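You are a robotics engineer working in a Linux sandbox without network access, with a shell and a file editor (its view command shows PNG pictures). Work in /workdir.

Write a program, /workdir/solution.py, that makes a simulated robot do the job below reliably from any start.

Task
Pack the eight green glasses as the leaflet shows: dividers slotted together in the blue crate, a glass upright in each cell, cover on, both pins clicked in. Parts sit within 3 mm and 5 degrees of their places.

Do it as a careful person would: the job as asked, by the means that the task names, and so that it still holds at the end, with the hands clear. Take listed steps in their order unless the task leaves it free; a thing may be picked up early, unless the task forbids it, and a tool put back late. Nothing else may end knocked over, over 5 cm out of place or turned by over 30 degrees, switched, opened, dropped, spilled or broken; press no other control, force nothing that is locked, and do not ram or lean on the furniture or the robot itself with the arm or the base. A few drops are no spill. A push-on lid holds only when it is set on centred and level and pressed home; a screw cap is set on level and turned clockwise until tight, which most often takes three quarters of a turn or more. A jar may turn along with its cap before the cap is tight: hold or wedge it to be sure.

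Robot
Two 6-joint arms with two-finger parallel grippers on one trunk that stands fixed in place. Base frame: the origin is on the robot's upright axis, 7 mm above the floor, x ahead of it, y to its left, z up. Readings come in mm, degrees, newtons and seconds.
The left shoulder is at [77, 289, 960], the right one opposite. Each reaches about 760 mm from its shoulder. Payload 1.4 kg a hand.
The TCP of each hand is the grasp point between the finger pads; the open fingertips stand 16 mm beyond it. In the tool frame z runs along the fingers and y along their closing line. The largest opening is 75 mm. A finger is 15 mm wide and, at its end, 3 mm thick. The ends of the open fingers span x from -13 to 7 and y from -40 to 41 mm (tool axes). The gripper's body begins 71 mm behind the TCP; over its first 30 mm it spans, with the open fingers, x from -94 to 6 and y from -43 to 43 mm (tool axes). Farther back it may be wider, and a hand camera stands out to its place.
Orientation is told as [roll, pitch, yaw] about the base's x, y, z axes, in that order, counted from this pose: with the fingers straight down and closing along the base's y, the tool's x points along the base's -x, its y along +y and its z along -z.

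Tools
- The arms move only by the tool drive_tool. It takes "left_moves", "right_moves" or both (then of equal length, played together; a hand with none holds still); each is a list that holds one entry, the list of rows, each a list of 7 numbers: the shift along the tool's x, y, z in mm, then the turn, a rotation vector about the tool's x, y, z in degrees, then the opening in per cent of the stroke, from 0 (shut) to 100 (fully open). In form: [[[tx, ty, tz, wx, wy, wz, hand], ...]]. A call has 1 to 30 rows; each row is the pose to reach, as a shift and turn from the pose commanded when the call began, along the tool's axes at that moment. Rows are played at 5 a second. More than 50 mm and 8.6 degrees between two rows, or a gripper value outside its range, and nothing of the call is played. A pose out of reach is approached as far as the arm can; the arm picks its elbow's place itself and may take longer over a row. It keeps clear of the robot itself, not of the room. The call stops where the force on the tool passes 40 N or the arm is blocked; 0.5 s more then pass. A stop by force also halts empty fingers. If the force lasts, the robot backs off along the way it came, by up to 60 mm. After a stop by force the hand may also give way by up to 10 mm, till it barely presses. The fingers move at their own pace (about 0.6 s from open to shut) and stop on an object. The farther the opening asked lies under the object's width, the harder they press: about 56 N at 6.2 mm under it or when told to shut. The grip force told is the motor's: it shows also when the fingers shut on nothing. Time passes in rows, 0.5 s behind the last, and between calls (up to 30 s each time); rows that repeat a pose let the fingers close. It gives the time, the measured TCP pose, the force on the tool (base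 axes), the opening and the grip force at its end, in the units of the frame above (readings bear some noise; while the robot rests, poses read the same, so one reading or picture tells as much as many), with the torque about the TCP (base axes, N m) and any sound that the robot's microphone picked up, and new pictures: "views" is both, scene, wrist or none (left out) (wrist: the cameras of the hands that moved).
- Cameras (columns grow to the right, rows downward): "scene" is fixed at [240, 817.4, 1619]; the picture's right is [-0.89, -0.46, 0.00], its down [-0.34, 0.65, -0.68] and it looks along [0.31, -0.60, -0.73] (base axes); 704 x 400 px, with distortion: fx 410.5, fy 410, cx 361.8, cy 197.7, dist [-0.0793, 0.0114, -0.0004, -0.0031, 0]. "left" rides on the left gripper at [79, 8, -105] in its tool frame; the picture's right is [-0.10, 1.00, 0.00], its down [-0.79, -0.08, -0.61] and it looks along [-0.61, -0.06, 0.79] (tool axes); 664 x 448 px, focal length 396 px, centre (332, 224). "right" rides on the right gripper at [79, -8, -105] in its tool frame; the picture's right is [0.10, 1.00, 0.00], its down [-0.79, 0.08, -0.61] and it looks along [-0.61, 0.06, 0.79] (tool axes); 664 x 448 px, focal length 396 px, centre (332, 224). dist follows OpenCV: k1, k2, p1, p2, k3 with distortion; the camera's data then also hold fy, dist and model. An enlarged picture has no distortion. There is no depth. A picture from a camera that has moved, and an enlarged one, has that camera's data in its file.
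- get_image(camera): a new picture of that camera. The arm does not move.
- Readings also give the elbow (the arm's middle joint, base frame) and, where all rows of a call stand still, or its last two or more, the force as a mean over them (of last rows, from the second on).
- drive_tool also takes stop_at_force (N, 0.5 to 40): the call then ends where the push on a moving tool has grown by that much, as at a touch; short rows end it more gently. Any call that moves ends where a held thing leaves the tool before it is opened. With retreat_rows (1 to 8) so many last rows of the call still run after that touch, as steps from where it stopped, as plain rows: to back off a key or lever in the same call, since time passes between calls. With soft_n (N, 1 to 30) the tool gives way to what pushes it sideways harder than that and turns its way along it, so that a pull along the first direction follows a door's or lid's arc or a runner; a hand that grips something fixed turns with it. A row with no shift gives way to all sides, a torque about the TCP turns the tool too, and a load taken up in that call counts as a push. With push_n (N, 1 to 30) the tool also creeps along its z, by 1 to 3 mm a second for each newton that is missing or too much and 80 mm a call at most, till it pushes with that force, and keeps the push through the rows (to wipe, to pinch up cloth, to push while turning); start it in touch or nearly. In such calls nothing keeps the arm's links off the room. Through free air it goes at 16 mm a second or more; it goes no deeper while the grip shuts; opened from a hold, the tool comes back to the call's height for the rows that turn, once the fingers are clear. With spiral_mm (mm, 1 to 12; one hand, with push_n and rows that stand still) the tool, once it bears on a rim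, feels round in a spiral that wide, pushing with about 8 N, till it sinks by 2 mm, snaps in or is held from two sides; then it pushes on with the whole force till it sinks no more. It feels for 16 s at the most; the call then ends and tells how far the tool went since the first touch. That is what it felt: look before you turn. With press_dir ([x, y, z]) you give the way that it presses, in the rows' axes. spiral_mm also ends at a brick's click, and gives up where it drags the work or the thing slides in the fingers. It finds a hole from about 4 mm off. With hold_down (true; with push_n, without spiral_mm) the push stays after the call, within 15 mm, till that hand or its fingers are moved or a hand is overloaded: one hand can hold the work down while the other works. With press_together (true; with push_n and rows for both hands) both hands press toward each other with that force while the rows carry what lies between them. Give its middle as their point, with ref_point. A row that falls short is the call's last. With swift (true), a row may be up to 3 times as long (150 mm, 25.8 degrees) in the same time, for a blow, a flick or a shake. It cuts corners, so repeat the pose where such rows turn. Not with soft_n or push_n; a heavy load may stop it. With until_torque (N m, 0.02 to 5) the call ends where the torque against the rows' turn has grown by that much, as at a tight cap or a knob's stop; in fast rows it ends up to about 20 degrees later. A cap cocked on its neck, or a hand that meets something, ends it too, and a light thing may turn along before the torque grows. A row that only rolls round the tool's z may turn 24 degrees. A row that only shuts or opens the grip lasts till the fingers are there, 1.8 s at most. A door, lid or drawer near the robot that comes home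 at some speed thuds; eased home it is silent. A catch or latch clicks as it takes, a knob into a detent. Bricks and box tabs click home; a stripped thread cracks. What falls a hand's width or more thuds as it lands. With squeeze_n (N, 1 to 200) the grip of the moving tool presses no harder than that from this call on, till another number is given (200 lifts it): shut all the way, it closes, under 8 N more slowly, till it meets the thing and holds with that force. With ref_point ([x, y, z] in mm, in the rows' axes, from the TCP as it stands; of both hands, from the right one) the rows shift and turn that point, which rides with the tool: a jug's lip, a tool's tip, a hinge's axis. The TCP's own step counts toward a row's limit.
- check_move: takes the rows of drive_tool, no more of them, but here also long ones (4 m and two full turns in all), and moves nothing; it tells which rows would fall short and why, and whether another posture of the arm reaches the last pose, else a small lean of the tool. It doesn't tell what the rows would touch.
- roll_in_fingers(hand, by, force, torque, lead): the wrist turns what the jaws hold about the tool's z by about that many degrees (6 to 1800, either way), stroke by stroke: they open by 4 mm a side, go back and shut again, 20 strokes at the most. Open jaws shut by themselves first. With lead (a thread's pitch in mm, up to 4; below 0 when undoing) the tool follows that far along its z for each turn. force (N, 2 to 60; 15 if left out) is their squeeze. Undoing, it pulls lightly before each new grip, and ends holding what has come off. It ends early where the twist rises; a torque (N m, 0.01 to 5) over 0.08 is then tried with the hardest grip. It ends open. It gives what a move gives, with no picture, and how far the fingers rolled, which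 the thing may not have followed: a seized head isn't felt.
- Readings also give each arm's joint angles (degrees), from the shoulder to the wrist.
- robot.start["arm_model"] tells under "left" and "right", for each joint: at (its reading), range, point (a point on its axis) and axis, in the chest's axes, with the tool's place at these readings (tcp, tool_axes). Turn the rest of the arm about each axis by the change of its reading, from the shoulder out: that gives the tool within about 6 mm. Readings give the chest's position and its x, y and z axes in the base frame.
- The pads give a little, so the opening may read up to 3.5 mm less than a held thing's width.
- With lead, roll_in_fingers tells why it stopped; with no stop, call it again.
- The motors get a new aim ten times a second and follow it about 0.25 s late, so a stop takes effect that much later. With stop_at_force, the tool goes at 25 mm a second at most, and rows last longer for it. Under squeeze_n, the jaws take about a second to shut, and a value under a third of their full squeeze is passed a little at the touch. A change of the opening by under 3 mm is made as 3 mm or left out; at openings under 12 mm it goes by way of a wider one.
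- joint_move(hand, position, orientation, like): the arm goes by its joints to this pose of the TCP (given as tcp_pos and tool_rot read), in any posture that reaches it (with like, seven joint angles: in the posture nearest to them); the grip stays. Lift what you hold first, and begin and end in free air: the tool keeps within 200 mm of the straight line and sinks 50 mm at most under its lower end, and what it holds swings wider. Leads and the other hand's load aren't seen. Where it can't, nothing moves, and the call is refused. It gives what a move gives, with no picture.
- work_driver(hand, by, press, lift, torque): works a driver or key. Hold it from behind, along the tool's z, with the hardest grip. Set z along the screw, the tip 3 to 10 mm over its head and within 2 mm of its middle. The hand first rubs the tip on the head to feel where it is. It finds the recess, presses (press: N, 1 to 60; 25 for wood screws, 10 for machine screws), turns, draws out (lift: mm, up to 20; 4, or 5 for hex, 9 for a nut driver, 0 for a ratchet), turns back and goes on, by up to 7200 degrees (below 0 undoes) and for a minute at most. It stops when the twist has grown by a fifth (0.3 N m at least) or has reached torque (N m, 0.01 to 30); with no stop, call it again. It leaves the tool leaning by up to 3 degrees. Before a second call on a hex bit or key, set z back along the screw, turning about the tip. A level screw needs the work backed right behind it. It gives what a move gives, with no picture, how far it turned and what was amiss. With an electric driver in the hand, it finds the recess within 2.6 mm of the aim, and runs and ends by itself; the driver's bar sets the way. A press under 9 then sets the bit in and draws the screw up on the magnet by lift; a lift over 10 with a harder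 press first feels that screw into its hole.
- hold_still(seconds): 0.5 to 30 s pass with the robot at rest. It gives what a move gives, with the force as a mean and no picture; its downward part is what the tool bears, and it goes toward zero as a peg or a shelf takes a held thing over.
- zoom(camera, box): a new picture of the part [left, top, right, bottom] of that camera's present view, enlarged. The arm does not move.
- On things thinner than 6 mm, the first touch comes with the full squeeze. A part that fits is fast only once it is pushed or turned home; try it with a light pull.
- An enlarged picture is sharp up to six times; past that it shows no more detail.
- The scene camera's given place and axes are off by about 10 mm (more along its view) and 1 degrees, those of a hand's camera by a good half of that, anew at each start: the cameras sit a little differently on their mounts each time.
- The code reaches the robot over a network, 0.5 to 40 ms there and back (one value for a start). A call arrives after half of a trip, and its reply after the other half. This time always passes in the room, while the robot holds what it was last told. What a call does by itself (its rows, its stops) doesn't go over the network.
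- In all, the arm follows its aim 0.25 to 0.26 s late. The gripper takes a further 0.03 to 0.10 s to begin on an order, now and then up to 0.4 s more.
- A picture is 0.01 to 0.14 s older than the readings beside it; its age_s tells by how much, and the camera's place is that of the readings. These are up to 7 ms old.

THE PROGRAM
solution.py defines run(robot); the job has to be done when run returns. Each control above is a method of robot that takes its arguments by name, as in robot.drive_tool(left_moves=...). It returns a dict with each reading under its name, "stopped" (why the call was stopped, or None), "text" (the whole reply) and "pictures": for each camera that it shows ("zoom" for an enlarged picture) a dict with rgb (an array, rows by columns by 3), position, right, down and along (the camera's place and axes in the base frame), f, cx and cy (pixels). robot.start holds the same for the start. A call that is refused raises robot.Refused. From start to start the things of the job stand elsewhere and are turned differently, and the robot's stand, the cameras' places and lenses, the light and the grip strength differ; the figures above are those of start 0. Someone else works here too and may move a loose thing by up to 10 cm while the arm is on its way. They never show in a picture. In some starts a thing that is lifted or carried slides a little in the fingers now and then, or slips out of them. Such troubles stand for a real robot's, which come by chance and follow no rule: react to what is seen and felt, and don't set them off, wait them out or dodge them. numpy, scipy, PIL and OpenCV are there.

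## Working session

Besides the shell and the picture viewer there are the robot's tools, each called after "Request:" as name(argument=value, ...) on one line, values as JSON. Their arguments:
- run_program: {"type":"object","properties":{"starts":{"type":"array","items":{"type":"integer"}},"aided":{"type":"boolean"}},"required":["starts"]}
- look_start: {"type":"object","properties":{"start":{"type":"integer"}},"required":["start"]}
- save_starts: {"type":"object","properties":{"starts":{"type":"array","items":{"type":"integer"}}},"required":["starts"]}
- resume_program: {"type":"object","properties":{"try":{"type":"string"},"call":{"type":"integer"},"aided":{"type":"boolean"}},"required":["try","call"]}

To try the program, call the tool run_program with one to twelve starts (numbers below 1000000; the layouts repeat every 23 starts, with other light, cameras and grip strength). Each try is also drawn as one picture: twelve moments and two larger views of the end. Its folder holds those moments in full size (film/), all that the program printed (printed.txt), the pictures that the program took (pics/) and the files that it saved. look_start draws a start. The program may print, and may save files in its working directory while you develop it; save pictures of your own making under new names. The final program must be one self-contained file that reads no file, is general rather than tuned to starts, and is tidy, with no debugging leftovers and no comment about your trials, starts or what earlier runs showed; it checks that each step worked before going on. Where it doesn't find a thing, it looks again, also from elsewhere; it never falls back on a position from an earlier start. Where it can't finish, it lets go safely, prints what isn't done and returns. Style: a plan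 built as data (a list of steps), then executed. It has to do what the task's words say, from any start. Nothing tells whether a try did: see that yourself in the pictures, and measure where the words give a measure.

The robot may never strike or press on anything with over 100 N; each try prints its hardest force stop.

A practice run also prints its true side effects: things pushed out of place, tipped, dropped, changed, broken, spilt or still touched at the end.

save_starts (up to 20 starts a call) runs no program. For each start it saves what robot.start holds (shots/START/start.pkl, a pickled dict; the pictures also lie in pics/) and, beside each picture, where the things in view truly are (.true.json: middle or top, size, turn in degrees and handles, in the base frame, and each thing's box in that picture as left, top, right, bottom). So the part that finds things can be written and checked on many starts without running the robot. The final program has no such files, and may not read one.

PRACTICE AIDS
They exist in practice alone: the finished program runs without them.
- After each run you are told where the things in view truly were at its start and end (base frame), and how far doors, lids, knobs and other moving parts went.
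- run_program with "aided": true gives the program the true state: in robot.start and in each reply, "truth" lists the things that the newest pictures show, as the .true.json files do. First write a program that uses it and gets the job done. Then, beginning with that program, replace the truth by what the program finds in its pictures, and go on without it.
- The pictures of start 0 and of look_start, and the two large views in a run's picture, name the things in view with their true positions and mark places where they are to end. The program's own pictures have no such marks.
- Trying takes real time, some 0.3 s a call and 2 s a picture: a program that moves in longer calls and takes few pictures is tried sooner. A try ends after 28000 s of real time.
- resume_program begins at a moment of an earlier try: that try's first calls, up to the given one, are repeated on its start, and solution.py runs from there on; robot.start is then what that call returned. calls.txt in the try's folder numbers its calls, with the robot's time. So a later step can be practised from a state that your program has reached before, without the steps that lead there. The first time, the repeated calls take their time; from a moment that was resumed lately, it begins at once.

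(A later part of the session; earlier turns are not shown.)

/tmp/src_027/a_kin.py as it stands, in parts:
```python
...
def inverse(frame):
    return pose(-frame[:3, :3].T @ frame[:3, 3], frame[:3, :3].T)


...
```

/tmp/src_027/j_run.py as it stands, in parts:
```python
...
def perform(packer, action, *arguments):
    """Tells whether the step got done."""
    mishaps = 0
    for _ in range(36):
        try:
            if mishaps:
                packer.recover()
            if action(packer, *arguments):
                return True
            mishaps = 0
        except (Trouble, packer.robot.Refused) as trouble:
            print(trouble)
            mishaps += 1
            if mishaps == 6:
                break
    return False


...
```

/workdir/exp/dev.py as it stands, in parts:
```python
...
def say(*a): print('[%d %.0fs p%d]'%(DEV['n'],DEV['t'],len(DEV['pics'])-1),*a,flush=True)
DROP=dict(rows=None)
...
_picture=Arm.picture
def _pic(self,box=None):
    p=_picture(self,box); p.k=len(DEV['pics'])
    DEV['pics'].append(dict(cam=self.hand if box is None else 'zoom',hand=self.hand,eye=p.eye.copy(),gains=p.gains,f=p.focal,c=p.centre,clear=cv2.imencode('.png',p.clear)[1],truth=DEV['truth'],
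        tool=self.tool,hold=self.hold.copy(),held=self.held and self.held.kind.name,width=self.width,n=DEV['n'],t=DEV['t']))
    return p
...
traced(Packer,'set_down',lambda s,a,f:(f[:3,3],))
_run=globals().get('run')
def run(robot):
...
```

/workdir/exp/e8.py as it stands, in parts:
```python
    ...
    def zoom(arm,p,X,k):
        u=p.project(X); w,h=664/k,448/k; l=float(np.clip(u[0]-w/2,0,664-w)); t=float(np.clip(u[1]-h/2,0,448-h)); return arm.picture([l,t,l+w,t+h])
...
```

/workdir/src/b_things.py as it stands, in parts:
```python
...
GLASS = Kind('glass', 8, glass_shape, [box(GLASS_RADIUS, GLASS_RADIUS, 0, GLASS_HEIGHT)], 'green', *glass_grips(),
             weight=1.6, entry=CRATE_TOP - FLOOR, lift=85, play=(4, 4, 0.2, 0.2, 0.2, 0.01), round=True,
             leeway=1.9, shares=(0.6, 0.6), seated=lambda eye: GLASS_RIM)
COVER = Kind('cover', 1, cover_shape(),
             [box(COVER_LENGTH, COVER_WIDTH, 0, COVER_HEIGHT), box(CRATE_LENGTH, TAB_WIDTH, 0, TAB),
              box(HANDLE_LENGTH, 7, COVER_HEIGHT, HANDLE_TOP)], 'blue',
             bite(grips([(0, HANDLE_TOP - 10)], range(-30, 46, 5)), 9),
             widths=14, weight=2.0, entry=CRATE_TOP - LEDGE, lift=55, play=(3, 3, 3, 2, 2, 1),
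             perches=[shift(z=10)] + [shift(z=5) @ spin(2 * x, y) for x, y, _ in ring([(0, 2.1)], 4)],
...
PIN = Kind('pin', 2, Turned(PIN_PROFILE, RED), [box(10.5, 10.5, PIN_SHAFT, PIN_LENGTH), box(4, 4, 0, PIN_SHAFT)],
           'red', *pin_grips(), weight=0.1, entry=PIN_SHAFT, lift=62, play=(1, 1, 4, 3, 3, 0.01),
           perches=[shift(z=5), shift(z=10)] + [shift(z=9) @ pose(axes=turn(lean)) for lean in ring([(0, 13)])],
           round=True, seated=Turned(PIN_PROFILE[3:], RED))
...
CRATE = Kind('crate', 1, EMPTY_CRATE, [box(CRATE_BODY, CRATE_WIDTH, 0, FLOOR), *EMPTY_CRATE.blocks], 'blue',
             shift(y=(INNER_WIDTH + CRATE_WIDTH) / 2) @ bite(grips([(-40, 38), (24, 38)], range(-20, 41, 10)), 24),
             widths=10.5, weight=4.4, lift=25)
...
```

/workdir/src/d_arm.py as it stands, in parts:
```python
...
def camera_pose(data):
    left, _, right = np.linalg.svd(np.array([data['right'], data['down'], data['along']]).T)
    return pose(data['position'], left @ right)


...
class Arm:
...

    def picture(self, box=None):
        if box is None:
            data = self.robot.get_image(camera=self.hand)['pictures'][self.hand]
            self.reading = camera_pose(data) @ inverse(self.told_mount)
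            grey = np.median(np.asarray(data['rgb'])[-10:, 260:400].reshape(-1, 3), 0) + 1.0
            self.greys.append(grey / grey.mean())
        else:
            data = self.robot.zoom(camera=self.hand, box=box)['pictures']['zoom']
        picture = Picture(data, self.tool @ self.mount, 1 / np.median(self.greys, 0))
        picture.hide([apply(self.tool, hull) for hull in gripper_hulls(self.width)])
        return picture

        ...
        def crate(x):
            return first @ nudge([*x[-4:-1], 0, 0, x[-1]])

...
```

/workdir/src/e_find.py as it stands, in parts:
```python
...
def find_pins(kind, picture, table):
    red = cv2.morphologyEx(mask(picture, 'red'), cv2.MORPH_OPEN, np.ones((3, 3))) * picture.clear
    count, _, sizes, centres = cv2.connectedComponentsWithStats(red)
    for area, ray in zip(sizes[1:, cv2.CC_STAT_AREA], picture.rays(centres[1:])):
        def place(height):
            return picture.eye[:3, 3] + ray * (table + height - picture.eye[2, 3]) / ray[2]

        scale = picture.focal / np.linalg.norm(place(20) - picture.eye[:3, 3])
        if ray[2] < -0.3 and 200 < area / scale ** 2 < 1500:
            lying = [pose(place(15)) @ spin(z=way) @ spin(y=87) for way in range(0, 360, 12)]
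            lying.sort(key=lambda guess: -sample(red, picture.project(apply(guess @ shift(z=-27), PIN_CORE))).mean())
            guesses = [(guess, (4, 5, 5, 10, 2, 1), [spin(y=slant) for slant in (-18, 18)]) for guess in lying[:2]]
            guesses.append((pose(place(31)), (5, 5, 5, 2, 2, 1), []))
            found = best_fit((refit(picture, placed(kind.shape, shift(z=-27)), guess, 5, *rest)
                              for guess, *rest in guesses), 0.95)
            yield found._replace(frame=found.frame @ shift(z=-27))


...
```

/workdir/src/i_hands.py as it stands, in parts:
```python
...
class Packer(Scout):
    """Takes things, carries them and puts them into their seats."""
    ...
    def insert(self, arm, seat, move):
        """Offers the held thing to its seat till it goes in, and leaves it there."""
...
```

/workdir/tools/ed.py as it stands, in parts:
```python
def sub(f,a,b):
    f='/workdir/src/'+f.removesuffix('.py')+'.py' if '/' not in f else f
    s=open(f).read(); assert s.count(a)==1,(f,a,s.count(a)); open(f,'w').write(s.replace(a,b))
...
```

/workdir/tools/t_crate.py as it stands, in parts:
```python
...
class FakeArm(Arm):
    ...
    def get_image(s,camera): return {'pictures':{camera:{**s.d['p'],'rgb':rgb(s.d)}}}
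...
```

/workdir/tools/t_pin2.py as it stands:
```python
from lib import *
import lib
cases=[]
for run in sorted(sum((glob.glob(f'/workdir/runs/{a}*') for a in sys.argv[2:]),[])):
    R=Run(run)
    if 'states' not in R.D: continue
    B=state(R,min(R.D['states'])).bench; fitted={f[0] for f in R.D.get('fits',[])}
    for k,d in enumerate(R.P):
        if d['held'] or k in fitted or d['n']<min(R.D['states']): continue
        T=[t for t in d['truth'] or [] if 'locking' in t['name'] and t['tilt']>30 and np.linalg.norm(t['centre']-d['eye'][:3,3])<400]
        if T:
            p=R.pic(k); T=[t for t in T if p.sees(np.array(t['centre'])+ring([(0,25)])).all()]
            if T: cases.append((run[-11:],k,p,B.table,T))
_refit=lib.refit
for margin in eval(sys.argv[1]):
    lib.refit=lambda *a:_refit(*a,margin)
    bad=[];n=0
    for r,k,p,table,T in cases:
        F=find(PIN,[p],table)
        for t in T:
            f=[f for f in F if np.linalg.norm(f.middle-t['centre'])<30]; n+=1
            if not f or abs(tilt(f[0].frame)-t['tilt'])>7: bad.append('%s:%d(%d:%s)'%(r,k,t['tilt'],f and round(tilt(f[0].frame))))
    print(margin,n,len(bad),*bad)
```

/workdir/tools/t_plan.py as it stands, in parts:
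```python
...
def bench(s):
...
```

```bash
cd /workdir && cat > /tmp/e.py <<'EOF'
import sys; sys.path.insert(0,'tools')
from ed import *
sub('src/e_find.py',"for slant in (-18, 18)]) for guess in lying[:2]]","for slant in (-18, 18, 31)]) for guess in lying[:2]]")
EOF
python3 /tmp/e.py; python3 tools/t_pin2.py "[0.16]" 02 03; cat > /tmp/e.py <<'EOF'
import sys; sys.path.insert(0,'tools')
from ed import *
sub('src/e_find.py',"guess, 5, *rest)","guess, 5, *rest, 0.16)")
EOF
python3 /tmp/e.py; cat src/f_bench.py src/g_choose.py
```

```text
0.16 542 13 020_start13:81(94:[]) 021_start23:72(87:[]) /023_start7:71(87:[]) /025_start0:87(87:[]) /025_start0:245(87:118) /025_start2:95(87:[]) 026_start13:89(94:[]) 026_start17:100(87:[]) 026_start17:123(118:[]) 026_start18:239(87:74) 027_start13:90(94:[]) 027_start13:190(94:104) 035_start26:34(87:[])

# ---------------------------------------------------------------- the bench and the ways over it

Block = namedtuple('Block', 'frame half round skin', defaults=(0.0,))


def block(frame, low, high, is_round=False):
    low, high = np.array(low, float), np.array(high, float)
    return Block(frame @ pose((low + high) / 2), (high - low) / 2, is_round)


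def blocks_of(kind, frame):
    return [block(frame, low, high, kind.round) for low, high in kind.bulk]


ROBOT_TOP = block(np.eye(4), (-100, -435, 800), (146, 435, 895))._replace(skin=26.0)


def gaps(blocks, balls):
    """For each group of balls (x, y, z, radius), its distance from the nearest block."""
    points = np.ascontiguousarray(balls[..., :3].reshape(-1, 3).T)
    least = np.full(points.shape[1], 200.0)
    frames = np.reshape([part.frame for part in blocks], (-1, 4, 4))
    halves = np.reshape([part.half for part in blocks], (-1, 3))
    apart = np.maximum(points.min(1) - frames[:, :3, 3], frames[:, :3, 3] - points.max(1))
    near = (apart < np.einsum('nij,nj->ni', abs(frames[:, :3, :3]), halves) + 80).all(1)
    for frame, half, is_round, skin in itertools.compress(blocks, near):
        beyond = abs(frame[:3, :3].T @ (points - frame[:3, 3:]))
        if is_round:
            beyond[0], beyond[1] = np.sqrt(beyond[0] ** 2 + beyond[1] ** 2), 0
        beyond -= half[:, None]
        least = np.minimum(least, np.sqrt((np.maximum(beyond, 0) ** 2).sum(0)) + np.minimum(beyond.max(0), 0) - skin)
    return (least.reshape(balls.shape[:-1]) - balls[..., 3]).min(-1)


def balls_at(frames, balls):
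    """The balls as they lie at each of many frames."""
    points = balls[..., :3] @ frames[:, :3, :3].transpose(0, 2, 1) + frames[:, None, :3, 3]
    return np.concatenate([points, np.broadcast_to(balls[..., 3:], points.shape[:2] + (1,))], -1)


def as_balls(points, radius=0.0):
    return np.c_[points, np.full(len(points), radius)]


def wrist_balls(hand, tools):
    palm = tools[:, :3, 3] - TOOL_SIDE * tools[:, :3, 0] - TOOL_LENGTH * tools[:, :3, 2]
    return as_balls(palm - 62 * unit(np.cross(np.cross(UP, palm - ARM_FOOT[hand]), tools[:, :3, 2])), 38)[:, None]


class Bench:
    """What is known of the table and the things on it."""

    def __init__(self):
        self.table = ARM_FOOT['left'][2] - 220.0  # only to aim the first looks; then it is measured
        self.things = []
        self.clutter = []
        self.fallen = {}  # for each kind, from where the last thing fell
        self.stood, self.spots = [], []  # on the boards: where glasses stood, and where things can be set down
        self.bare = np.zeros(COARSE.xy.shape[:2])  # how far the table is bare around each cell
        self.unseen(480.0)

    def unseen(self, middle):
        """Until the things are found, the hands keep well over the table and away from its back."""
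        level = shift(z=self.table)
        self.clutter = [block(level, (150, -900, 0), (1000, 900, 95)),
                        block(level, (middle + 170, -900, 0), (1200, 900, 330))]

    def of(self, *kinds):
        return [thing for thing in self.things if thing.kind in kinds]

    def missing(self, kind):
        return kind.count - len(self.of(kind))

    def loose(self, kind):
        return [thing for thing in self.of(kind) if thing.seat is None]

    @property
    def crate(self):
        return self.of(CRATE)[0]

    @property
    def packed(self):
        return [thing for thing in self.things if thing.seat is not None]

    def vacant(self, kind):
        return [seat for seat in SEATS[kind] if not any(thing.is_in(seat) for thing in self.of(kind))]

    def strays(self, kind):
        """The things of this kind that are in or on the crate, but not properly in a seat."""
        return [thing for thing in self.of(kind) if not any(thing.is_in(seat) for seat in SEATS[kind])
                and (abs(apply(inverse(self.crate.frame), thing.middle)[:2]) < [CRATE_LENGTH, CRATE_WIDTH]).all()]

    def crate_shape(self):
        """What shows of the crate as it is packed by now."""
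        if not self.packed:
            return EMPTY_CRATE
        covers = [placed(COVER.shape, thing.seat) for thing in self.packed if thing.kind is COVER]
        dividers = [placed(thing.kind.seated, thing.seat) for thing in self.packed if thing.kind in (LONG, SHORT)]
        return together([CRATE_FLANGES, *covers] if covers else [CRATE_RIM, *dividers])

    def set_crate(self, frame):
        self.crate.frame = facing(frame, self.crate.frame)
        for thing in self.packed:
            thing.frame = self.crate.frame @ thing.seat

    def vacate(self, thing):
        """Notes where a board is flat, as a thing is lifted off it."""
        height = thing.frame[2, 3] - self.table - BOARD
        if tilt(thing.frame) < 3 and abs(height) < 3.5:
            frame = shift(z=-height) @ levelled(thing.frame)
            if thing.kind is COVER:
                self.spots += list(apply(frame, lattice(*box(100, 25, 0, 0), 50)))
            if thing.kind is GLASS:
                self.spots += [(frame[:3, 3] + a + b) / 3 for a, b in itertools.combinations(self.stood, 2)]
                self.stood.append(frame[:3, 3])

    def lose(self, thing, frame):
        """Notes that a thing has fallen from this frame."""
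        if thing.kind is CRATE:
            self.set_crate(shift(z=self.table - frame[2, 3]) @ levelled(frame))
        else:
            self.things.remove(thing)
        self.fallen[thing.kind] = apply(frame, thing.kind.middle)

    @property
    def fixed(self):
        return [ROBOT_TOP, block(shift(z=self.table), (100, -1000, -40), (1200, 1000, 0))] + self.clutter

    def blocks(self, skip=()):
        if any(thing and thing.kind is CRATE for thing in skip):
            skip = [*skip, *self.packed]
        return [part for thing in self.things if thing not in skip for part in blocks_of(thing.kind, thing.frame)]

    def clearance(self, arm, tools):
        """How far hand, wrist and load stay from everything else at each of these poses."""
        balls = gripper_balls(max(arm.width, arm.opening))
        if arm.held:
            balls = np.r_[balls, as_balls(apply(arm.hold, arm.held.kind.hull))]
        return gaps(self.fixed + self.blocks([arm.held]),
                    np.concatenate([balls_at(tools, balls), wrist_balls(arm.hand, tools)], 1))

    def travel(self, arm, goal):
        """Takes the hand to a true pose, in an arc over whatever is in the way."""
        start, end = backward(arm.hand, arm.aim)[0], arm.joints_for(goal)
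        time = np.linspace(0, 1, 41)[:, None]
        options = []
        for arc in (0, 4, 9, 15, 23):
            share = np.clip((time - 0.1) / 0.8, 0, 1) if arc else time
            rise = np.sin(np.pi / 2 * np.clip(3 * np.minimum(time, 1 - time), 0, 1))
            way = start + (end - start) * share ** 2 * (3 - 2 * share) + arc * rise * [0, -1, 0, 1, 0, 0]
            way = np.clip(way, np.minimum(JOINT_LOW, np.minimum(start, end)), np.maximum(JOINT_HIGH, np.maximum(start, end)))
            tools = np.array([arm.tool_at(joints) for joints in way])
            free = self.clearance(arm, tools)
            gone = np.r_[0, np.cumsum(np.linalg.norm(np.diff(tools[:, :3, 3], axis=0), axis=1))]
            wanted = np.minimum(22, np.minimum(free[0] + 0.3 * gone, free[-1] + 0.3 * (gone[-1] - gone)) - 3)
            options.append(((wanted - free).max(), arc, way, tools))
            if options[-1][0] <= 0:
                break
        _, _, way, tools = min(options, key=lambda option: option[0] + 0.1 * option[1])
        steps = np.array([difference(a, b) for a, b in zip(tools, tools[1:])])
        rows = np.maximum(np.linalg.norm(steps[:, :3], axis=1) / (30 if arm.held else 42),
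                          np.linalg.norm(steps[:, 3:], axis=1) / 8)
        rows = np.r_[0, np.cumsum(rows + 1e-6)]
        arm.follow([[np.interp(share * rows[-1], rows, joint) for joint in way.T] for share in eased(rows[-1])]
                   + [end])

    def views(self, arm, points, distances, direction=UP, leans=(0, 12, 24, 36), pixel=(0, -95)):
        """Free tool poses that look at the points: the poses, their joints, the share seen and the lean."""
        target = np.mean(points, 0)
        sight = unit([*pixel, 396.0])
        aiming = pose(axes=Rotation.align_vectors([-UP], [sight])[0].as_matrix()) @ inverse(arm.mount)
        base = pose(target, Rotation.align_vectors([unit(direction)], [UP])[0].as_matrix())
        rolls = np.array([spin(z=roll) for roll in range(0, 360, 15)])
        seats = [(lean, base @ spin(z=around) @ spin(y=lean) @ shift(z=distance)) for distance in distances
                 for lean in leans for around in range(0, 360, 45 if lean else 360)]
        tools = np.concatenate([seat @ rolls @ aiming for _, seat in seats])
        lean = np.repeat([lean for lean, _ in seats], len(rolls))
        joints, room = arm.reach(tools)
        good = np.flatnonzero((room > 4) & (abs(joints[:, 0]) < 95) & (joints[:, 1] > -25) & (joints[:, 2] < 140))
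        if len(good):
            good = good[self.clearance(arm, tools[good]) > 22]
        return tools[good], joints[good], self.shares(arm, tools[good], points), lean[good]

    @staticmethod
    def shares(arm, tools, points):
        """How many of the points the hand's camera sees from each of these poses."""
        blank = Picture({'rgb': np.zeros((448, 664, 3), np.uint8), 'f': 396.0, 'cx': 332, 'cy': 224}, arm.mount, 1)
        load = [apply(arm.hold, arm.held.kind.opaque)] if arm.held else []
        blank.hide(gripper_hulls(arm.width if arm.held else arm.opening) + load, 12)
        blank.clear[:14] = 0
        return blank.sees((points - tools[:, None, :3, 3]) @ tools[:, :3, :3]).mean(-1)

    def look(self, arm, points, distances, direction=UP, **options):
        """A picture of the points from the handiest place that shows them well."""
        tools, joints, share, lean = self.views(arm, points, distances, direction, **options)
        if not len(tools):
            raise Trouble(f'the {arm.hand} hand finds no place to look from')
        self.travel(arm, tools[np.argmin(0.3 * lean - 60 * share + 0.08 * abs(joints - arm.joints).max(1))])
        return arm.picture()

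    def peek(self, arm, tool, points, aside=0):
        """A picture of the points from near this pose, or so far to its side, with the hand turned as it is there."""
        shifts = np.array([(x, y, z) for x in range(-160, 161, 32) for y in range(-160, 161, 32) for z in (0, 40)])
        tools = np.array([pose(offset) for offset in shifts]) @ tool
        merit = 600 * np.minimum(self.shares(arm, tools, points), 0.7) - np.linalg.norm(shifts, axis=1)
        merit += 2 * np.minimum(abs(shifts @ tool[:3, 1]), aside)
        merit -= 1000 * (arm.reach(tools)[1] < 0.5) + 20 * np.maximum(12 - self.clearance(arm, tools), 0)
        self.travel(arm, tools[merit.argmax()])
        return arm.picture()

    def map_table(self, albums):
        """Finds from each hand's pictures where the table is bare, and where a cloth lies on it."""
        def beside(thing):
            return (abs(apply(inverse(levelled(thing.frame)), COARSE.level(0))[..., :2]) - thing.kind.hull.max(0)[:2]).max(-1)

        around = beside(self.crate)
        bare, cloth = np.zeros((2,) + around.shape)
        for pictures in albums:
            flats = []
            for picture in pictures:
                teal, seen = COARSE.flatten(picture, mask(picture, 'teal'), self.table + 30)
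                cloth += teal - 0.5 * seen
                red, green, blue = cv2.split(cv2.log(cv2.GaussianBlur(as_float(picture), (0, 0), 1.5) + 10))
                crate, seen = COARSE.flatten(picture, mask(picture, 'blue'), self.table)
                tints = [COARSE.flatten(picture, image, self.table)[0] for image in (blue - red, blue - green, -green)]
                flats.append((np.stack(tints, -1), (seen > 0.99) & (crate < 0.01)))
            usual = np.median(np.concatenate([flat[seen & (around > 4) & (around < 40)] for flat, seen in flats]), 0)
            for flat, seen in flats:
                bare += seen * ((abs(flat - usual - [0.05, 0.03, 0.1]) < [0.1, 0.065, 0.4]).all(-1) - 0.45)
        bare = ndimage.binary_closing(ndimage.binary_opening(bare > 0) | (around < 4), iterations=2)
        for thing in self.of(COVER, LONG, SHORT):  # their board is nearly of the table's colour
            bare &= beside(thing) > (18 if thing.kind is COVER else 60)
        labels, _ = ndimage.label(bare)
        self.bare = ndimage.distance_transform_edt(labels == labels.flat[around.argmin()]) * COARSE.cell
        cloth = ndimage.binary_opening(ndimage.binary_closing(cloth > 0, iterations=3), iterations=4)
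        self.clutter = [self.backdrop()]
        for heap, height in ((cloth, 60), (ndimage.binary_erosion(cloth, iterations=6), 125)):
            for row in range(0, len(heap), 7):
                for part in ndimage.find_objects(np.uint8(heap[row:row + 7])):
                    cells = COARSE.xy[row:row + 7][part]
                    self.clutter.append(block(shift(z=self.table), (*cells[0, 0] - 2, 0), (*cells[-1, -1] + 2, height)))

    def backdrop(self):
        """What stands behind the things is not known, so the hands keep out of there."""
        yaw = np.median([wrap(heading(thing.frame), 180) for thing in self.of(LONG, SHORT, COVER)] or [0])
        frame = shift(z=self.table) @ spin(z=yaw)
        depth = max(apply(inverse(frame), thing.hull)[:, 0].max() for thing in self.of(CRATE, COVER, LONG, GLASS))
        return block(frame, (depth + 65, -1200, 0), (1400, 1200, 330))

# ---------------------------------------------------------------- choosing hands and grips
# Each way to hold a thing somewhere has a cost, in an array by arm, twin and grip.

NEVER, STOPOVER, CRATE_MOVE = 100.0, 5.0, 8.0
Move = namedtuple('Move', 'cost arm twin grip goal_twin')
WAYS = [spin(z=way) for way in range(0, 360, 30)]
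RESTS = {  # how a thing can be set down for a while, each with its cost; a glass set down at a slant rights itself
    GLASS: [(0, np.eye(4))] + [(2, shift(z=5.6) @ way @ spin(y=15)) for way in WAYS]
    + [(9, shift(z=23.2) @ way @ spin(y=88) @ shift(z=-33)) for way in WAYS[::2]],
    PIN: [(0, shift(z=10.1) @ way @ spin(y=87) @ shift(z=-29)) for way in WAYS],
}


def crowding(gap):
    return np.where(gap > 0.3, 6 * np.exp(-np.maximum(gap, 0) / 2.5), NEVER)


class Chooser:
    def __init__(self, bench, arms):
        self.bench, self.arms = bench, arms

    def strains(self, kind, frame, wary=0):
        """The costs of reach, of lean and of coming near what stays where it is; `wary` is that of bare reach."""
        tools = frame @ kind.holds
        costs = np.full((len(self.arms),) + tools.shape[:2], NEVER)
        askew = np.where((tilt(frame) > 45) & (abs(kind.grips[:, 2, 1]) < 0.5), 0.12, 0.45) if kind.round else 0.8
        upright = np.argwhere((tools[..., 2, 2] < -0.35) & (abs(tools[..., 2, 1]) < askew))
        tools = tools[tuple(upright.T)]
        height = min(apply(frame, kind.hull)[:, 2].min(), self.bench.table + BOARD)
        ground = block(shift(*frame[:2, 3], height), *box(300, 300, -30, 0))
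        for cost, arm in zip(costs, self.arms):
            joints, room = arm.reach(np.array([tools, shift(z=kind.lift) @ tools]))
            room = np.minimum(room, 160 - joints[..., 2]).min(0)
            good = room > 1
            if good.any():
                cost[tuple(upright[good].T)] = (
                    5 / (room[good] + 2) + wary * (room[good] < 3) + 4 * (1 + tools[good, 2, 2]) + 8 * tools[good, 2, 1] ** 2
                    + 0.3 * (joints[0, good, 5] / 120) ** 2 + 0.5 * (joints[0, good, 4] / 45) ** 2
                    + crowding(gaps([*self.bench.fixed, ground], balls_at(tools[good], HAND_BODY)) - 2))
        return costs + kind.qualms

    @staticmethod
    def crowded(kind, frame, blocks, asked=True):
        """The costs of the open hand coming near these blocks, by twin and grip."""
        costs = np.zeros(kind.holds.shape[:2])
        asked = np.nonzero(np.broadcast_to(asked, costs.shape))
        if len(asked[0]):
            hands = balls_at(frame @ kind.holds[asked], gripper_balls(kind.widths[asked[1]] + SPARE))
            costs[asked] = crowding(gaps(blocks, hands))
        return costs

    def costs(self, kind, frame, blocks):
        costs = self.strains(kind, frame)
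        return costs + self.crowded(kind, frame, blocks, costs.min(0) < NEVER)

    def taking(self, thing, gone=()):
        """The costs of taking a thing from where it rests, when these others have gone."""
        return self.costs(thing.kind, thing.frame, self.bench.blocks([thing, *gone])) + thing.qualms

    def leaving(self, thing, goal):
        return self.costs(thing.kind, goal, self.bench.blocks([thing]))

    def move(self, taking, leaving):
        both = taking.min(1) + leaving.min(1)
        arm, grip = np.unravel_index(both.argmin(), both.shape)
        return Move(both.min(), arm, taking[arm, :, grip].argmin(), grip, leaving[arm, :, grip].argmin())

    def push(self, pin):
        """The arm that best presses on a pin's head, and its tool's pose there in the pin's frame."""
        costs = self.costs(PIN_HEAD, pin.frame, self.bench.blocks([pin]))
        arm, twin, grip = np.unravel_index(costs.argmin(), costs.shape)
        if costs.min() >= NEVER:
            raise Trouble('no hand can press on the pin')
        return arm, PIN_HEAD.holds[twin, grip]

    @staticmethod
    def pairing(things, takings, leavings):
        """Which thing best goes to which seat: rows of cost, thing and seat."""
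        kind, leavings, costs = things[0].kind, np.min(leavings, 2), []
        for thing, taking in zip(things, np.min(takings, 2)):
            possible = (tilt(thing.frame) < 45) | (kind.grips[:, 2, 2] > -0.66)  # after a stopover
            indirect = taking.min() + leavings[..., possible].min((1, 2)) + (STOPOVER if kind.round else NEVER)
            costs.append(np.minimum((taking + leavings).min((1, 2)), indirect))
        rows, seats = linear_sum_assignment(np.power(costs, 1.5))
        return [(costs[row][seat], row, seat) for row, seat in zip(rows, seats)]

    def next_of(self, kind):
        """The thing of this kind to be packed next, and its seat."""
        bench = self.bench
        strays = sorted(bench.strays(kind), key=lambda thing: -thing.middle[2])
        seats = [seat for seat in bench.vacant(kind)
                 if not any(other.contains(apply(bench.crate.frame @ seat, kind.middle)) for other in strays[1:])]
        leavings = [self.strains(kind, bench.crate.frame @ seat) for seat in seats]
        if not (strays or bench.loose(kind)):
            raise Trouble(f'no {kind.name} is to be seen')
        for things in (strays[:1] or bench.loose(kind), bench.of(kind)):  # if need be, a packed one moves over
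            takings = [self.strains(kind, thing.frame) for thing in things]
            cost, which, where = min((cost + self.taking(things[which]).min(), which, where)
                                     for cost, which, where in sorted(self.pairing(things, takings, leavings))[:4])
            if cost < NEVER or kind is not SHORT:
                break
        return things[which], seats[where]

    def likely_hand(self, thing, goal):
        return HANDS[self.move(3 * self.strains(thing.kind, thing.frame), self.strains(thing.kind, goal)).arm]

    def stopovers(self, thing):
        """Frames at which a glass or pin can be set down, on the bare table or on a board."""
        bench = self.bench
        spots = np.reshape([*bench.spots, *COARSE.level(bench.table)[bench.bare > 30]], (-1, 3))
        room = np.r_[np.full(len(bench.spots), 45), bench.bare[bench.bare > 30]]
        if len(spots):
            room = np.minimum(room, gaps(bench.blocks([thing]) + bench.clutter, as_balls(spots + UP * 10)[:, None]) - 10)
        while (room > 30).any():
            spot, narrow = spots[room.argmax()], 60 / (room.max() - 15)
            yield from ((narrow + qualm, pose(spot) @ rest) for qualm, rest in RESTS[thing.kind])
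            room[np.linalg.norm(spots - spot, axis=1) < 40] = 0

    def route(self, thing, goal):
        """The next move of a thing, and the frame it leads to: the goal or a stopover."""
        taking, leaving = self.taking(thing), self.leaving(thing, goal)
        direct = self.move(taking, leaving)
        routes = [(direct.cost, direct, goal)]
        if thing.kind.round and direct.cost > taking.min() + leaving.min() + STOPOVER:
            def via(costs):
                turning = (costs.min((1, 2)) + leaving.min((1, 2))).min() + 3 * STOPOVER  # with one more stopover
                return self.move(taking, costs).cost + min(self.move(costs, leaving).cost, turning) + 1

            frames = sorted(self.stopovers(thing), key=lambda pair: pair[0] + via(self.strains(thing.kind, pair[1])))
            for narrow, frame in frames[:80]:
                costs = self.leaving(thing, frame)
                routes.append((narrow + via(costs), self.move(taking, costs), frame))
        cost, move, frame = min(routes, key=lambda route: route[0])
        if cost >= NEVER:
            raise Trouble(f'no hand can take the {thing.kind.name} to its place')
        return move, frame

    def crate_move(self):
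        """A move that brings the crate to where the rest of the packing is much easier, or None."""
        bench, crate = self.bench, self.bench.crate
        work, inside, gone = [], blocks_of(CRATE, np.eye(4)), [crate]
        for kind, seats in SEATS.items():
            gone += bench.of(kind)
            takings = [self.taking(thing, gone) for thing in bench.loose(kind)]
            if takings:
                work.append((kind, takings, [(seat, self.crowded(kind, seat, inside)) for seat in bench.vacant(kind)]))
            inside += [part for seat in seats for part in blocks_of(kind, seat)]

        def effort(frame, limit):
            """The next divider has to go in here; for the rest the crate can be moved again, till it holds glasses."""
            dividers, rest, total = [], 0.0, 0.0
            for kind, takings, seats in sorted(work, key=lambda part: part[0] is GLASS):
                leavings = [self.strains(kind, frame @ seat, 9) + crowded for seat, crowded in seats]
                pairs = self.pairing(bench.loose(kind), takings, leavings)
                costs = sorted(cost - takings[thing].min() for cost, thing, _ in pairs)
                dividers, rest = (dividers + costs, rest) if kind in (LONG, SHORT) else (dividers, rest + sum(costs))
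                total = dividers[0] + np.minimum(dividers[1:], 50).sum() + min(rest, 48) if dividers else rest
                if total > limit:
                    break
            return total

        least, best = effort(crate.frame, np.inf) - CRATE_MOVE, None
        if least < 24:
            return None
        spots = COARSE.level(bench.table)[::4, ::4][bench.bare[::4, ::4] > CRATE_WIDTH + 5]
        frames = np.array([pose(spot) for spot in spots if np.linalg.norm(spot - crate.frame[:3, 3]) < 260])
        frames = (frames.reshape(-1, 1, 4, 4) @ [spin(z=yaw) for yaw in range(0, 360, 6)]).reshape(-1, 4, 4)
        foot = balls_at(frames, as_balls(lattice(*box(CRATE_BODY, CRATE_WIDTH, 0, 0), 20)))
        margin = np.minimum(COARSE.at(bench.bare, foot).min(1) - 7,
                            gaps(bench.blocks([crate]) + bench.clutter, balls_at(frames, as_balls(CRATE.hull))) - 14)
        taking = self.taking(crate)
        for k in np.random.default_rng(0).permutation(np.flatnonzero(margin > 0))[:700]:
            if (taking + self.strains(CRATE, frames[k])).min() < NEVER:
                cost = np.linalg.norm(frames[k, :3, 3] - crate.frame[:3, 3]) / 60 + 12 / (margin[k] + 3)
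                cost += effort(frames[k], least - cost)
                costs = cost + taking + (self.leaving(crate, frames[k]) if cost < least else 0)
                if costs.min() < least:
                    arm, twin, grip = np.unravel_index(costs.argmin(), costs.shape)
                    least, best = costs.min(), (Move(costs.min(), arm, twin, grip, twin), frames[k])
        return best
```

```bash
cd /workdir && for f in runs/*/out.txt; do if grep -q "left the tool\|slipped out" $f; then echo == $f; grep -B12 -m3 "left the tool\|slipped out" $f | grep "TAKE\|take ->\|left the tool\|slipped\|offer\|NOTE" | cut -c1-150; fi; done 2>/dev/null | head -90
```

```text
== runs/020_start11/out.txt
[92 176s p40] TAKE left crate [508.2 105.3 757.9] tilt 0 lean 0 cost 0.4 grip 3
[101 187s p43] take -> width 10.9 lag [ 0.  -2.  -0.1 -0.   1.3 -0.2]
[102 189s p43] TEXT drive_tool stopped in row 4 (left hand): the held thing left the tool; the commanded pose is now the measured one stopped in row 4
the left arm was stopped: stopped in row 4 (left hand): the held thing left the tool; the commanded pose is now the measured one
<run_path>.Trouble: the left arm was stopped: stopped in row 4 (left hand): the held thing left the tool; the commanded pose is now the measured one
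== runs/020_start13/out.txt
[422 630s p114] offer -> True (0, 0, 0) -1.2
[430 641s p116] TAKE right glass [592.3  -7.6 774. ] tilt 0 lean 35 cost 2.6 grip 13
[441 657s p119] take -> width 45.5 lag [ 0.1 -0.1 -0.8  0.  -0.1 -0. ]
[442 659s p119] TEXT drive_tool stopped in row 5 (right hand): the held thing left the tool; the commanded pose is now the measured one heard: thud | 
the right arm was stopped: stopped in row 5 (right hand): the held thing left the tool; the commanded pose is now the measured one
<run_path>.Trouble: the right arm was stopped: stopped in row 5 (right hand): the held thing left the tool; the commanded pose is now the measured one
== runs/021_start23/out.txt
[255 384s p77] offer -> True (0, 0, 0) -1.1
[263 393s p79] TAKE right glass [ 426.4 -325.   777. ] tilt 0 lean 10 cost 0.8 grip 8
[273 406s p82] take -> width 46.8 lag [-0.1 -0.8 -0.1 -0.1 -0.  -0.1]
[275 406s p82] NOTE practice drop
[275 410s p82] TEXT drive_tool the held thing left the tool 
the right arm was stopped: the held thing left the tool
== runs/021_start25/out.txt
[89 147s p39] TAKE left long divider [439.7 429.1 774.8] tilt 0 lean 5 cost 0.8 grip 22
[99 159s p42] take -> width 2.1 lag [ 0.1 -0.5 -0.2 -0.  -0.   0. ]
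[101 159s p42] NOTE practice drop
[101 163s p42] TEXT drive_tool the held thing left the tool 
the left arm was stopped: the held thing left the tool
== runs/021_start28/out.txt
[89 152s p38] TAKE left long divider [439.8 374.  764.4] tilt 0 lean 5 cost 0.7 grip 22
[101 165s p41] take -> width 2.0 lag [ 0.1 -0.5 -0.4  0.2  0.1  0.2]
[103 165s p41] NOTE practice drop
[103 170s p41] TEXT drive_tool the held thing left the tool 
the left arm was stopped: the held thing left the tool
== runs/021_start33/out.txt
[259 357s p74] offer -> True (0, 0, 0) -1.0
[267 365s p76] TAKE right glass [ 514.3 -308.5  781.9] tilt 0 lean 15 cost 0.9 grip 9
[277 377s p78] NOTE practice drop
[277 380s p78] TEXT drive_tool the held thing left the tool 
the right arm was stopped: the held thing left the tool
== runs/021_start38/out.txt
[157 253s p54] offer -> True (0, 0, 0) -0.6
[165 264s p56] TAKE left short divider [629.8 230.4 770.1] tilt 0 lean 25 cost 1.9 grip 26
[176 275s p58] NOTE practice drop
[176 278s p58] TEXT drive_tool the held thing left the tool 
the left arm was stopped: the held thing left the tool
== runs/021_start40/out.txt
[256 380s p74] offer -> True (0, 0, 0) -1.5
[264 389s p76] TAKE right glass [ 466.  -367.3  781.8] tilt 0 lean 5 cost 1.1 grip 7
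[274 402s p79] take -> width 46.6 lag [-0.2 -0.5 -0.7  0.4  0.  -0.1]
[276 402s p79] NOTE practice drop
[276 407s p79] TEXT drive_tool the held thing left the tool 
the right arm was stopped: the held thing left the tool
== runs/021_start41/out.txt
[274 403s p84] offer -> True (0, 0, 0) -1.1
[283 416s p86] TAKE right glass [ 464.5 -179.9  779.9] tilt 0 lean 20 cost 1.3 grip 10
[294 428s p88] NOTE practice drop
[294 432s p88] TEXT drive_tool the held thing left the tool 
the right arm was stopped: the held thing left the tool
== runs/021_start42/out.txt
[259 392s p80] offer -> True (0, 0, 0) -2.8
[267 401s p82] TAKE right glass [ 481.  -394.3  775. ] tilt 0 lean 10 cost 0.9 grip 8
[277 414s p85] take -> width 45.6 lag [-0.1 -0.7 -0.3 -0.2 -0.1 -0.2]
[279 414s p85] NOTE practice drop
[279 420s p85] TEXT drive_tool the held thing left the tool 
the right arm was stopped: the held thing left the tool
== runs/022_start25/out.txt
[92 151s p41] TAKE left long divider [438.9 428.9 775. ] tilt 0 lean 5 cost 0.8 grip 22
[102 163s p44] take -> width 2.1 lag [ 0.  -0.4 -0.3  0.   0.   0.1]
[104 163s p44] NOTE practice drop
[104 167s p44] TEXT drive_tool the held thing left the tool 
the left arm was stopped: the held thing left the tool
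[111 179s p45] NOTE fallen long divider 45 [516. 301.  49.] 8.0 90 from [483.2 230.6 125.1]
[113 181s p46] NOTE fallen long divider 46 [516. 301.  49.] 8.0 90 from [483.2 230.6 125.1]
[115 183s p47] NOTE fallen long divider 47 [516. 301.  49.] 8.0 90 from [483.2 230.6 125.1]
[117 186s p48] NOTE fallen long divider 48 [516. 301.  49.] 8.0 90 from [483.2 230.6 125.1]
[119 188s p49] TAKE left short divider [358.4 461.7 775.1] tilt 0 lean 0 cost 0.6 grip 36
[129 200s p52] take -> width 2.1 lag [ 0.1 -0.3 -0.4  0.2 -0.  -0. ]
[131 200s p52] NOTE practice drop
[131 203s p52] TEXT drive_tool the held thing left the tool 
== runs/022_start40/out.txt
[252 372s p74] offer -> True (0, 0, 0) -0.8
[260 380s p76] TAKE right glass [ 465.6 -367.8  783. ] tilt 0 lean 5 cost 1.0 grip 7
[270 394s p79] take -> width 46.3 lag [-0.1 -0.4 -0.8  0.6  0.  -0.2]
[272 394s p79] NOTE practice drop
[272 398s p79] TEXT drive_tool the held thing left the tool 
the right arm was stopped: the held thing left the tool
[310 447s p89] offer -> True (0, 0, 0) -1.4
[318 455s p91] TAKE right glass [ 545.4 -360.4  782. ] tilt 0 lean 15 cost 1.2 grip 9
[328 467s p93] NOTE practice drop
[328 471s p93] TEXT drive_tool the held thing left the tool 
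== runs/027_start11/out.txt
```

```bash
cd /workdir && cat > /tmp/e.py <<'EOF'
import sys; sys.path.insert(0,'tools')
from ed import *
sub('src/j_run.py',"        except (Trouble, packer.robot.Refused) as trouble:\n","        except Exception as trouble:  # whatever it is, the hand is freed and the step is tried again\n")
sub('src/d_arm.py','''    def picture(self, box=None):
        if box is None:
            data = self.robot.get_image(camera=self.hand)['pictures'][self.hand]
            self.reading = camera_pose(data) @ inverse(self.told_mount)
            grey = np.median(np.asarray(data['rgb'])[-10:, 260:400].reshape(-1, 3), 0) + 1.0
            self.greys.append(grey / grey.mean())
        else:
            data = self.robot.zoom(camera=self.hand, box=box)['pictures']['zoom']
''','''    def picture(self):
        data = self.robot.get_image(camera=self.hand)['pictures'][self.hand]
        self.reading = camera_pose(data) @ inverse(self.told_mount)
        grey = np.median(np.asarray(data['rgb'])[-10:, 260:400].reshape(-1, 3), 0) + 1.0  # the gripper's body
        self.greys.append(grey / grey.mean())
''')
sub('exp/dev.py','''def _pic(self,box=None):
    p=_picture(self,box); p.k''','''def _pic(self,box=None):
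    p=_picture(self); p.k''')
sub('exp/dev.py','''_run=globals().get('run')''','''import builtins
def print(*a,**k):
    builtins.print(*a,**k)
    if a and isinstance(a[0],Exception) and not isinstance(a[0],Trouble): builtins.print('UNEXPECTED',traceback.format_exc())
_run=globals().get('run')''')
EOF
python3 /tmp/e.py; grep -n "box=\|\.picture(.\+)" src/*.py | head; cat > exp/e_drop.py <<'EOF'

_lift=Packer.lift; COUNT={}; RNG=[]
def lift(self,arm):
    _lift(self,arm); k=arm.held.kind; COUNT[k]=COUNT.get(k,0)+1
    if not RNG: RNG.append(np.random.default_rng(int(abs(self.bench.crate.frame[0,3])*1000))); RNG.append(set(RNG[0].choice(9,3,replace=False)+1))
    if (k is GLASS and COUNT[k] in RNG[1]) or (k in(COVER,PIN,CRATE) and COUNT[k]==1): DROP['rows']=int(RNG[0].integers(1,13)); say('NOTE will drop',k.name,DROP['rows'])
Packer.lift=lift
EOF
./build.sh exp/dev.py exp/e_drop.py; cat tools/s.py
```

```text
src/d_arm.py:166:            goal = see_goal(self.picture())
src/i_hands.py:94:        self.see_held(arm, arm.picture())
src/i_hands.py:124:        self.see_held(arm, arm.picture())
2425 solution.py
"""s.py NNN : short summary of a batch"""
import sys,glob,re
for d in sorted(glob.glob(f'/workdir/runs/{sys.argv[1]}*'),key=lambda d:int(re.findall(r'start(\d+)',d)[0])):
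    out=['']; L=open(d+'/out.txt').read().split('\n'); pos=''; seen={}
    def note(t):
        t=re.sub(r'None |, approached as far as the arm can: row.*?: ',' ',t).strip(); key=re.sub(r'[\d.]+','',t)[:40]; seen[key]=seen.get(key,0)+1
        if seen[key]<=2: out.append(f'<{pos} {t[:80]}>')
    for l in L:
        m=re.match(r'\[(\d+) (\d+)s p(-?\d+)\] (.*)',l)
        if not m:
            if l and not l.startswith((' ','Traceback','<run_path>.Trouble')): note(l)
            elif l.startswith('<run'): out.append('FAIL:'+l[19:70])
            continue
        pos=f'c{m[1]}p{m[3]}'; t=m[4]
        if t.startswith('TAKE'): w=t.split(); out.append(w[1][0].upper()+w[2][:2]+re.findall(r'lean (\d+)',t)[0])
        elif t.startswith('offer'): out[-1]+='.'
        elif t.startswith('press') and not t.startswith(('press -> 5','press -> 6')): out[-1]+='!'
        elif t.startswith('CLICK_IN'): out.append('push')
        elif t.startswith('LOCATE'): out[-1]+='@'
        elif t.startswith('REGRIP'): out[-1]+='G'
        elif t.startswith('SET_DOWN'): out[-1]+='>'
        elif t.startswith('CRATE_MOVE'):
            c=''.join(re.findall(r"', (\d)",t))
            if c[:5]!='13182': out.append(c)
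        elif t.startswith('TEXT'):
            if 'snap' in t: out[-1]+='*'
            else: note(t[16:])
        elif t.startswith(('REFUSED','NOTE')): note(t)
        elif t.startswith('cpu'): out.append(f'[{m[2]}s p{m[3]} {t}]')
    print(d.split('_')[-1][5:]+':',' '.join(out),{k:n for k,n in seen.items() if n>2} or '')
```

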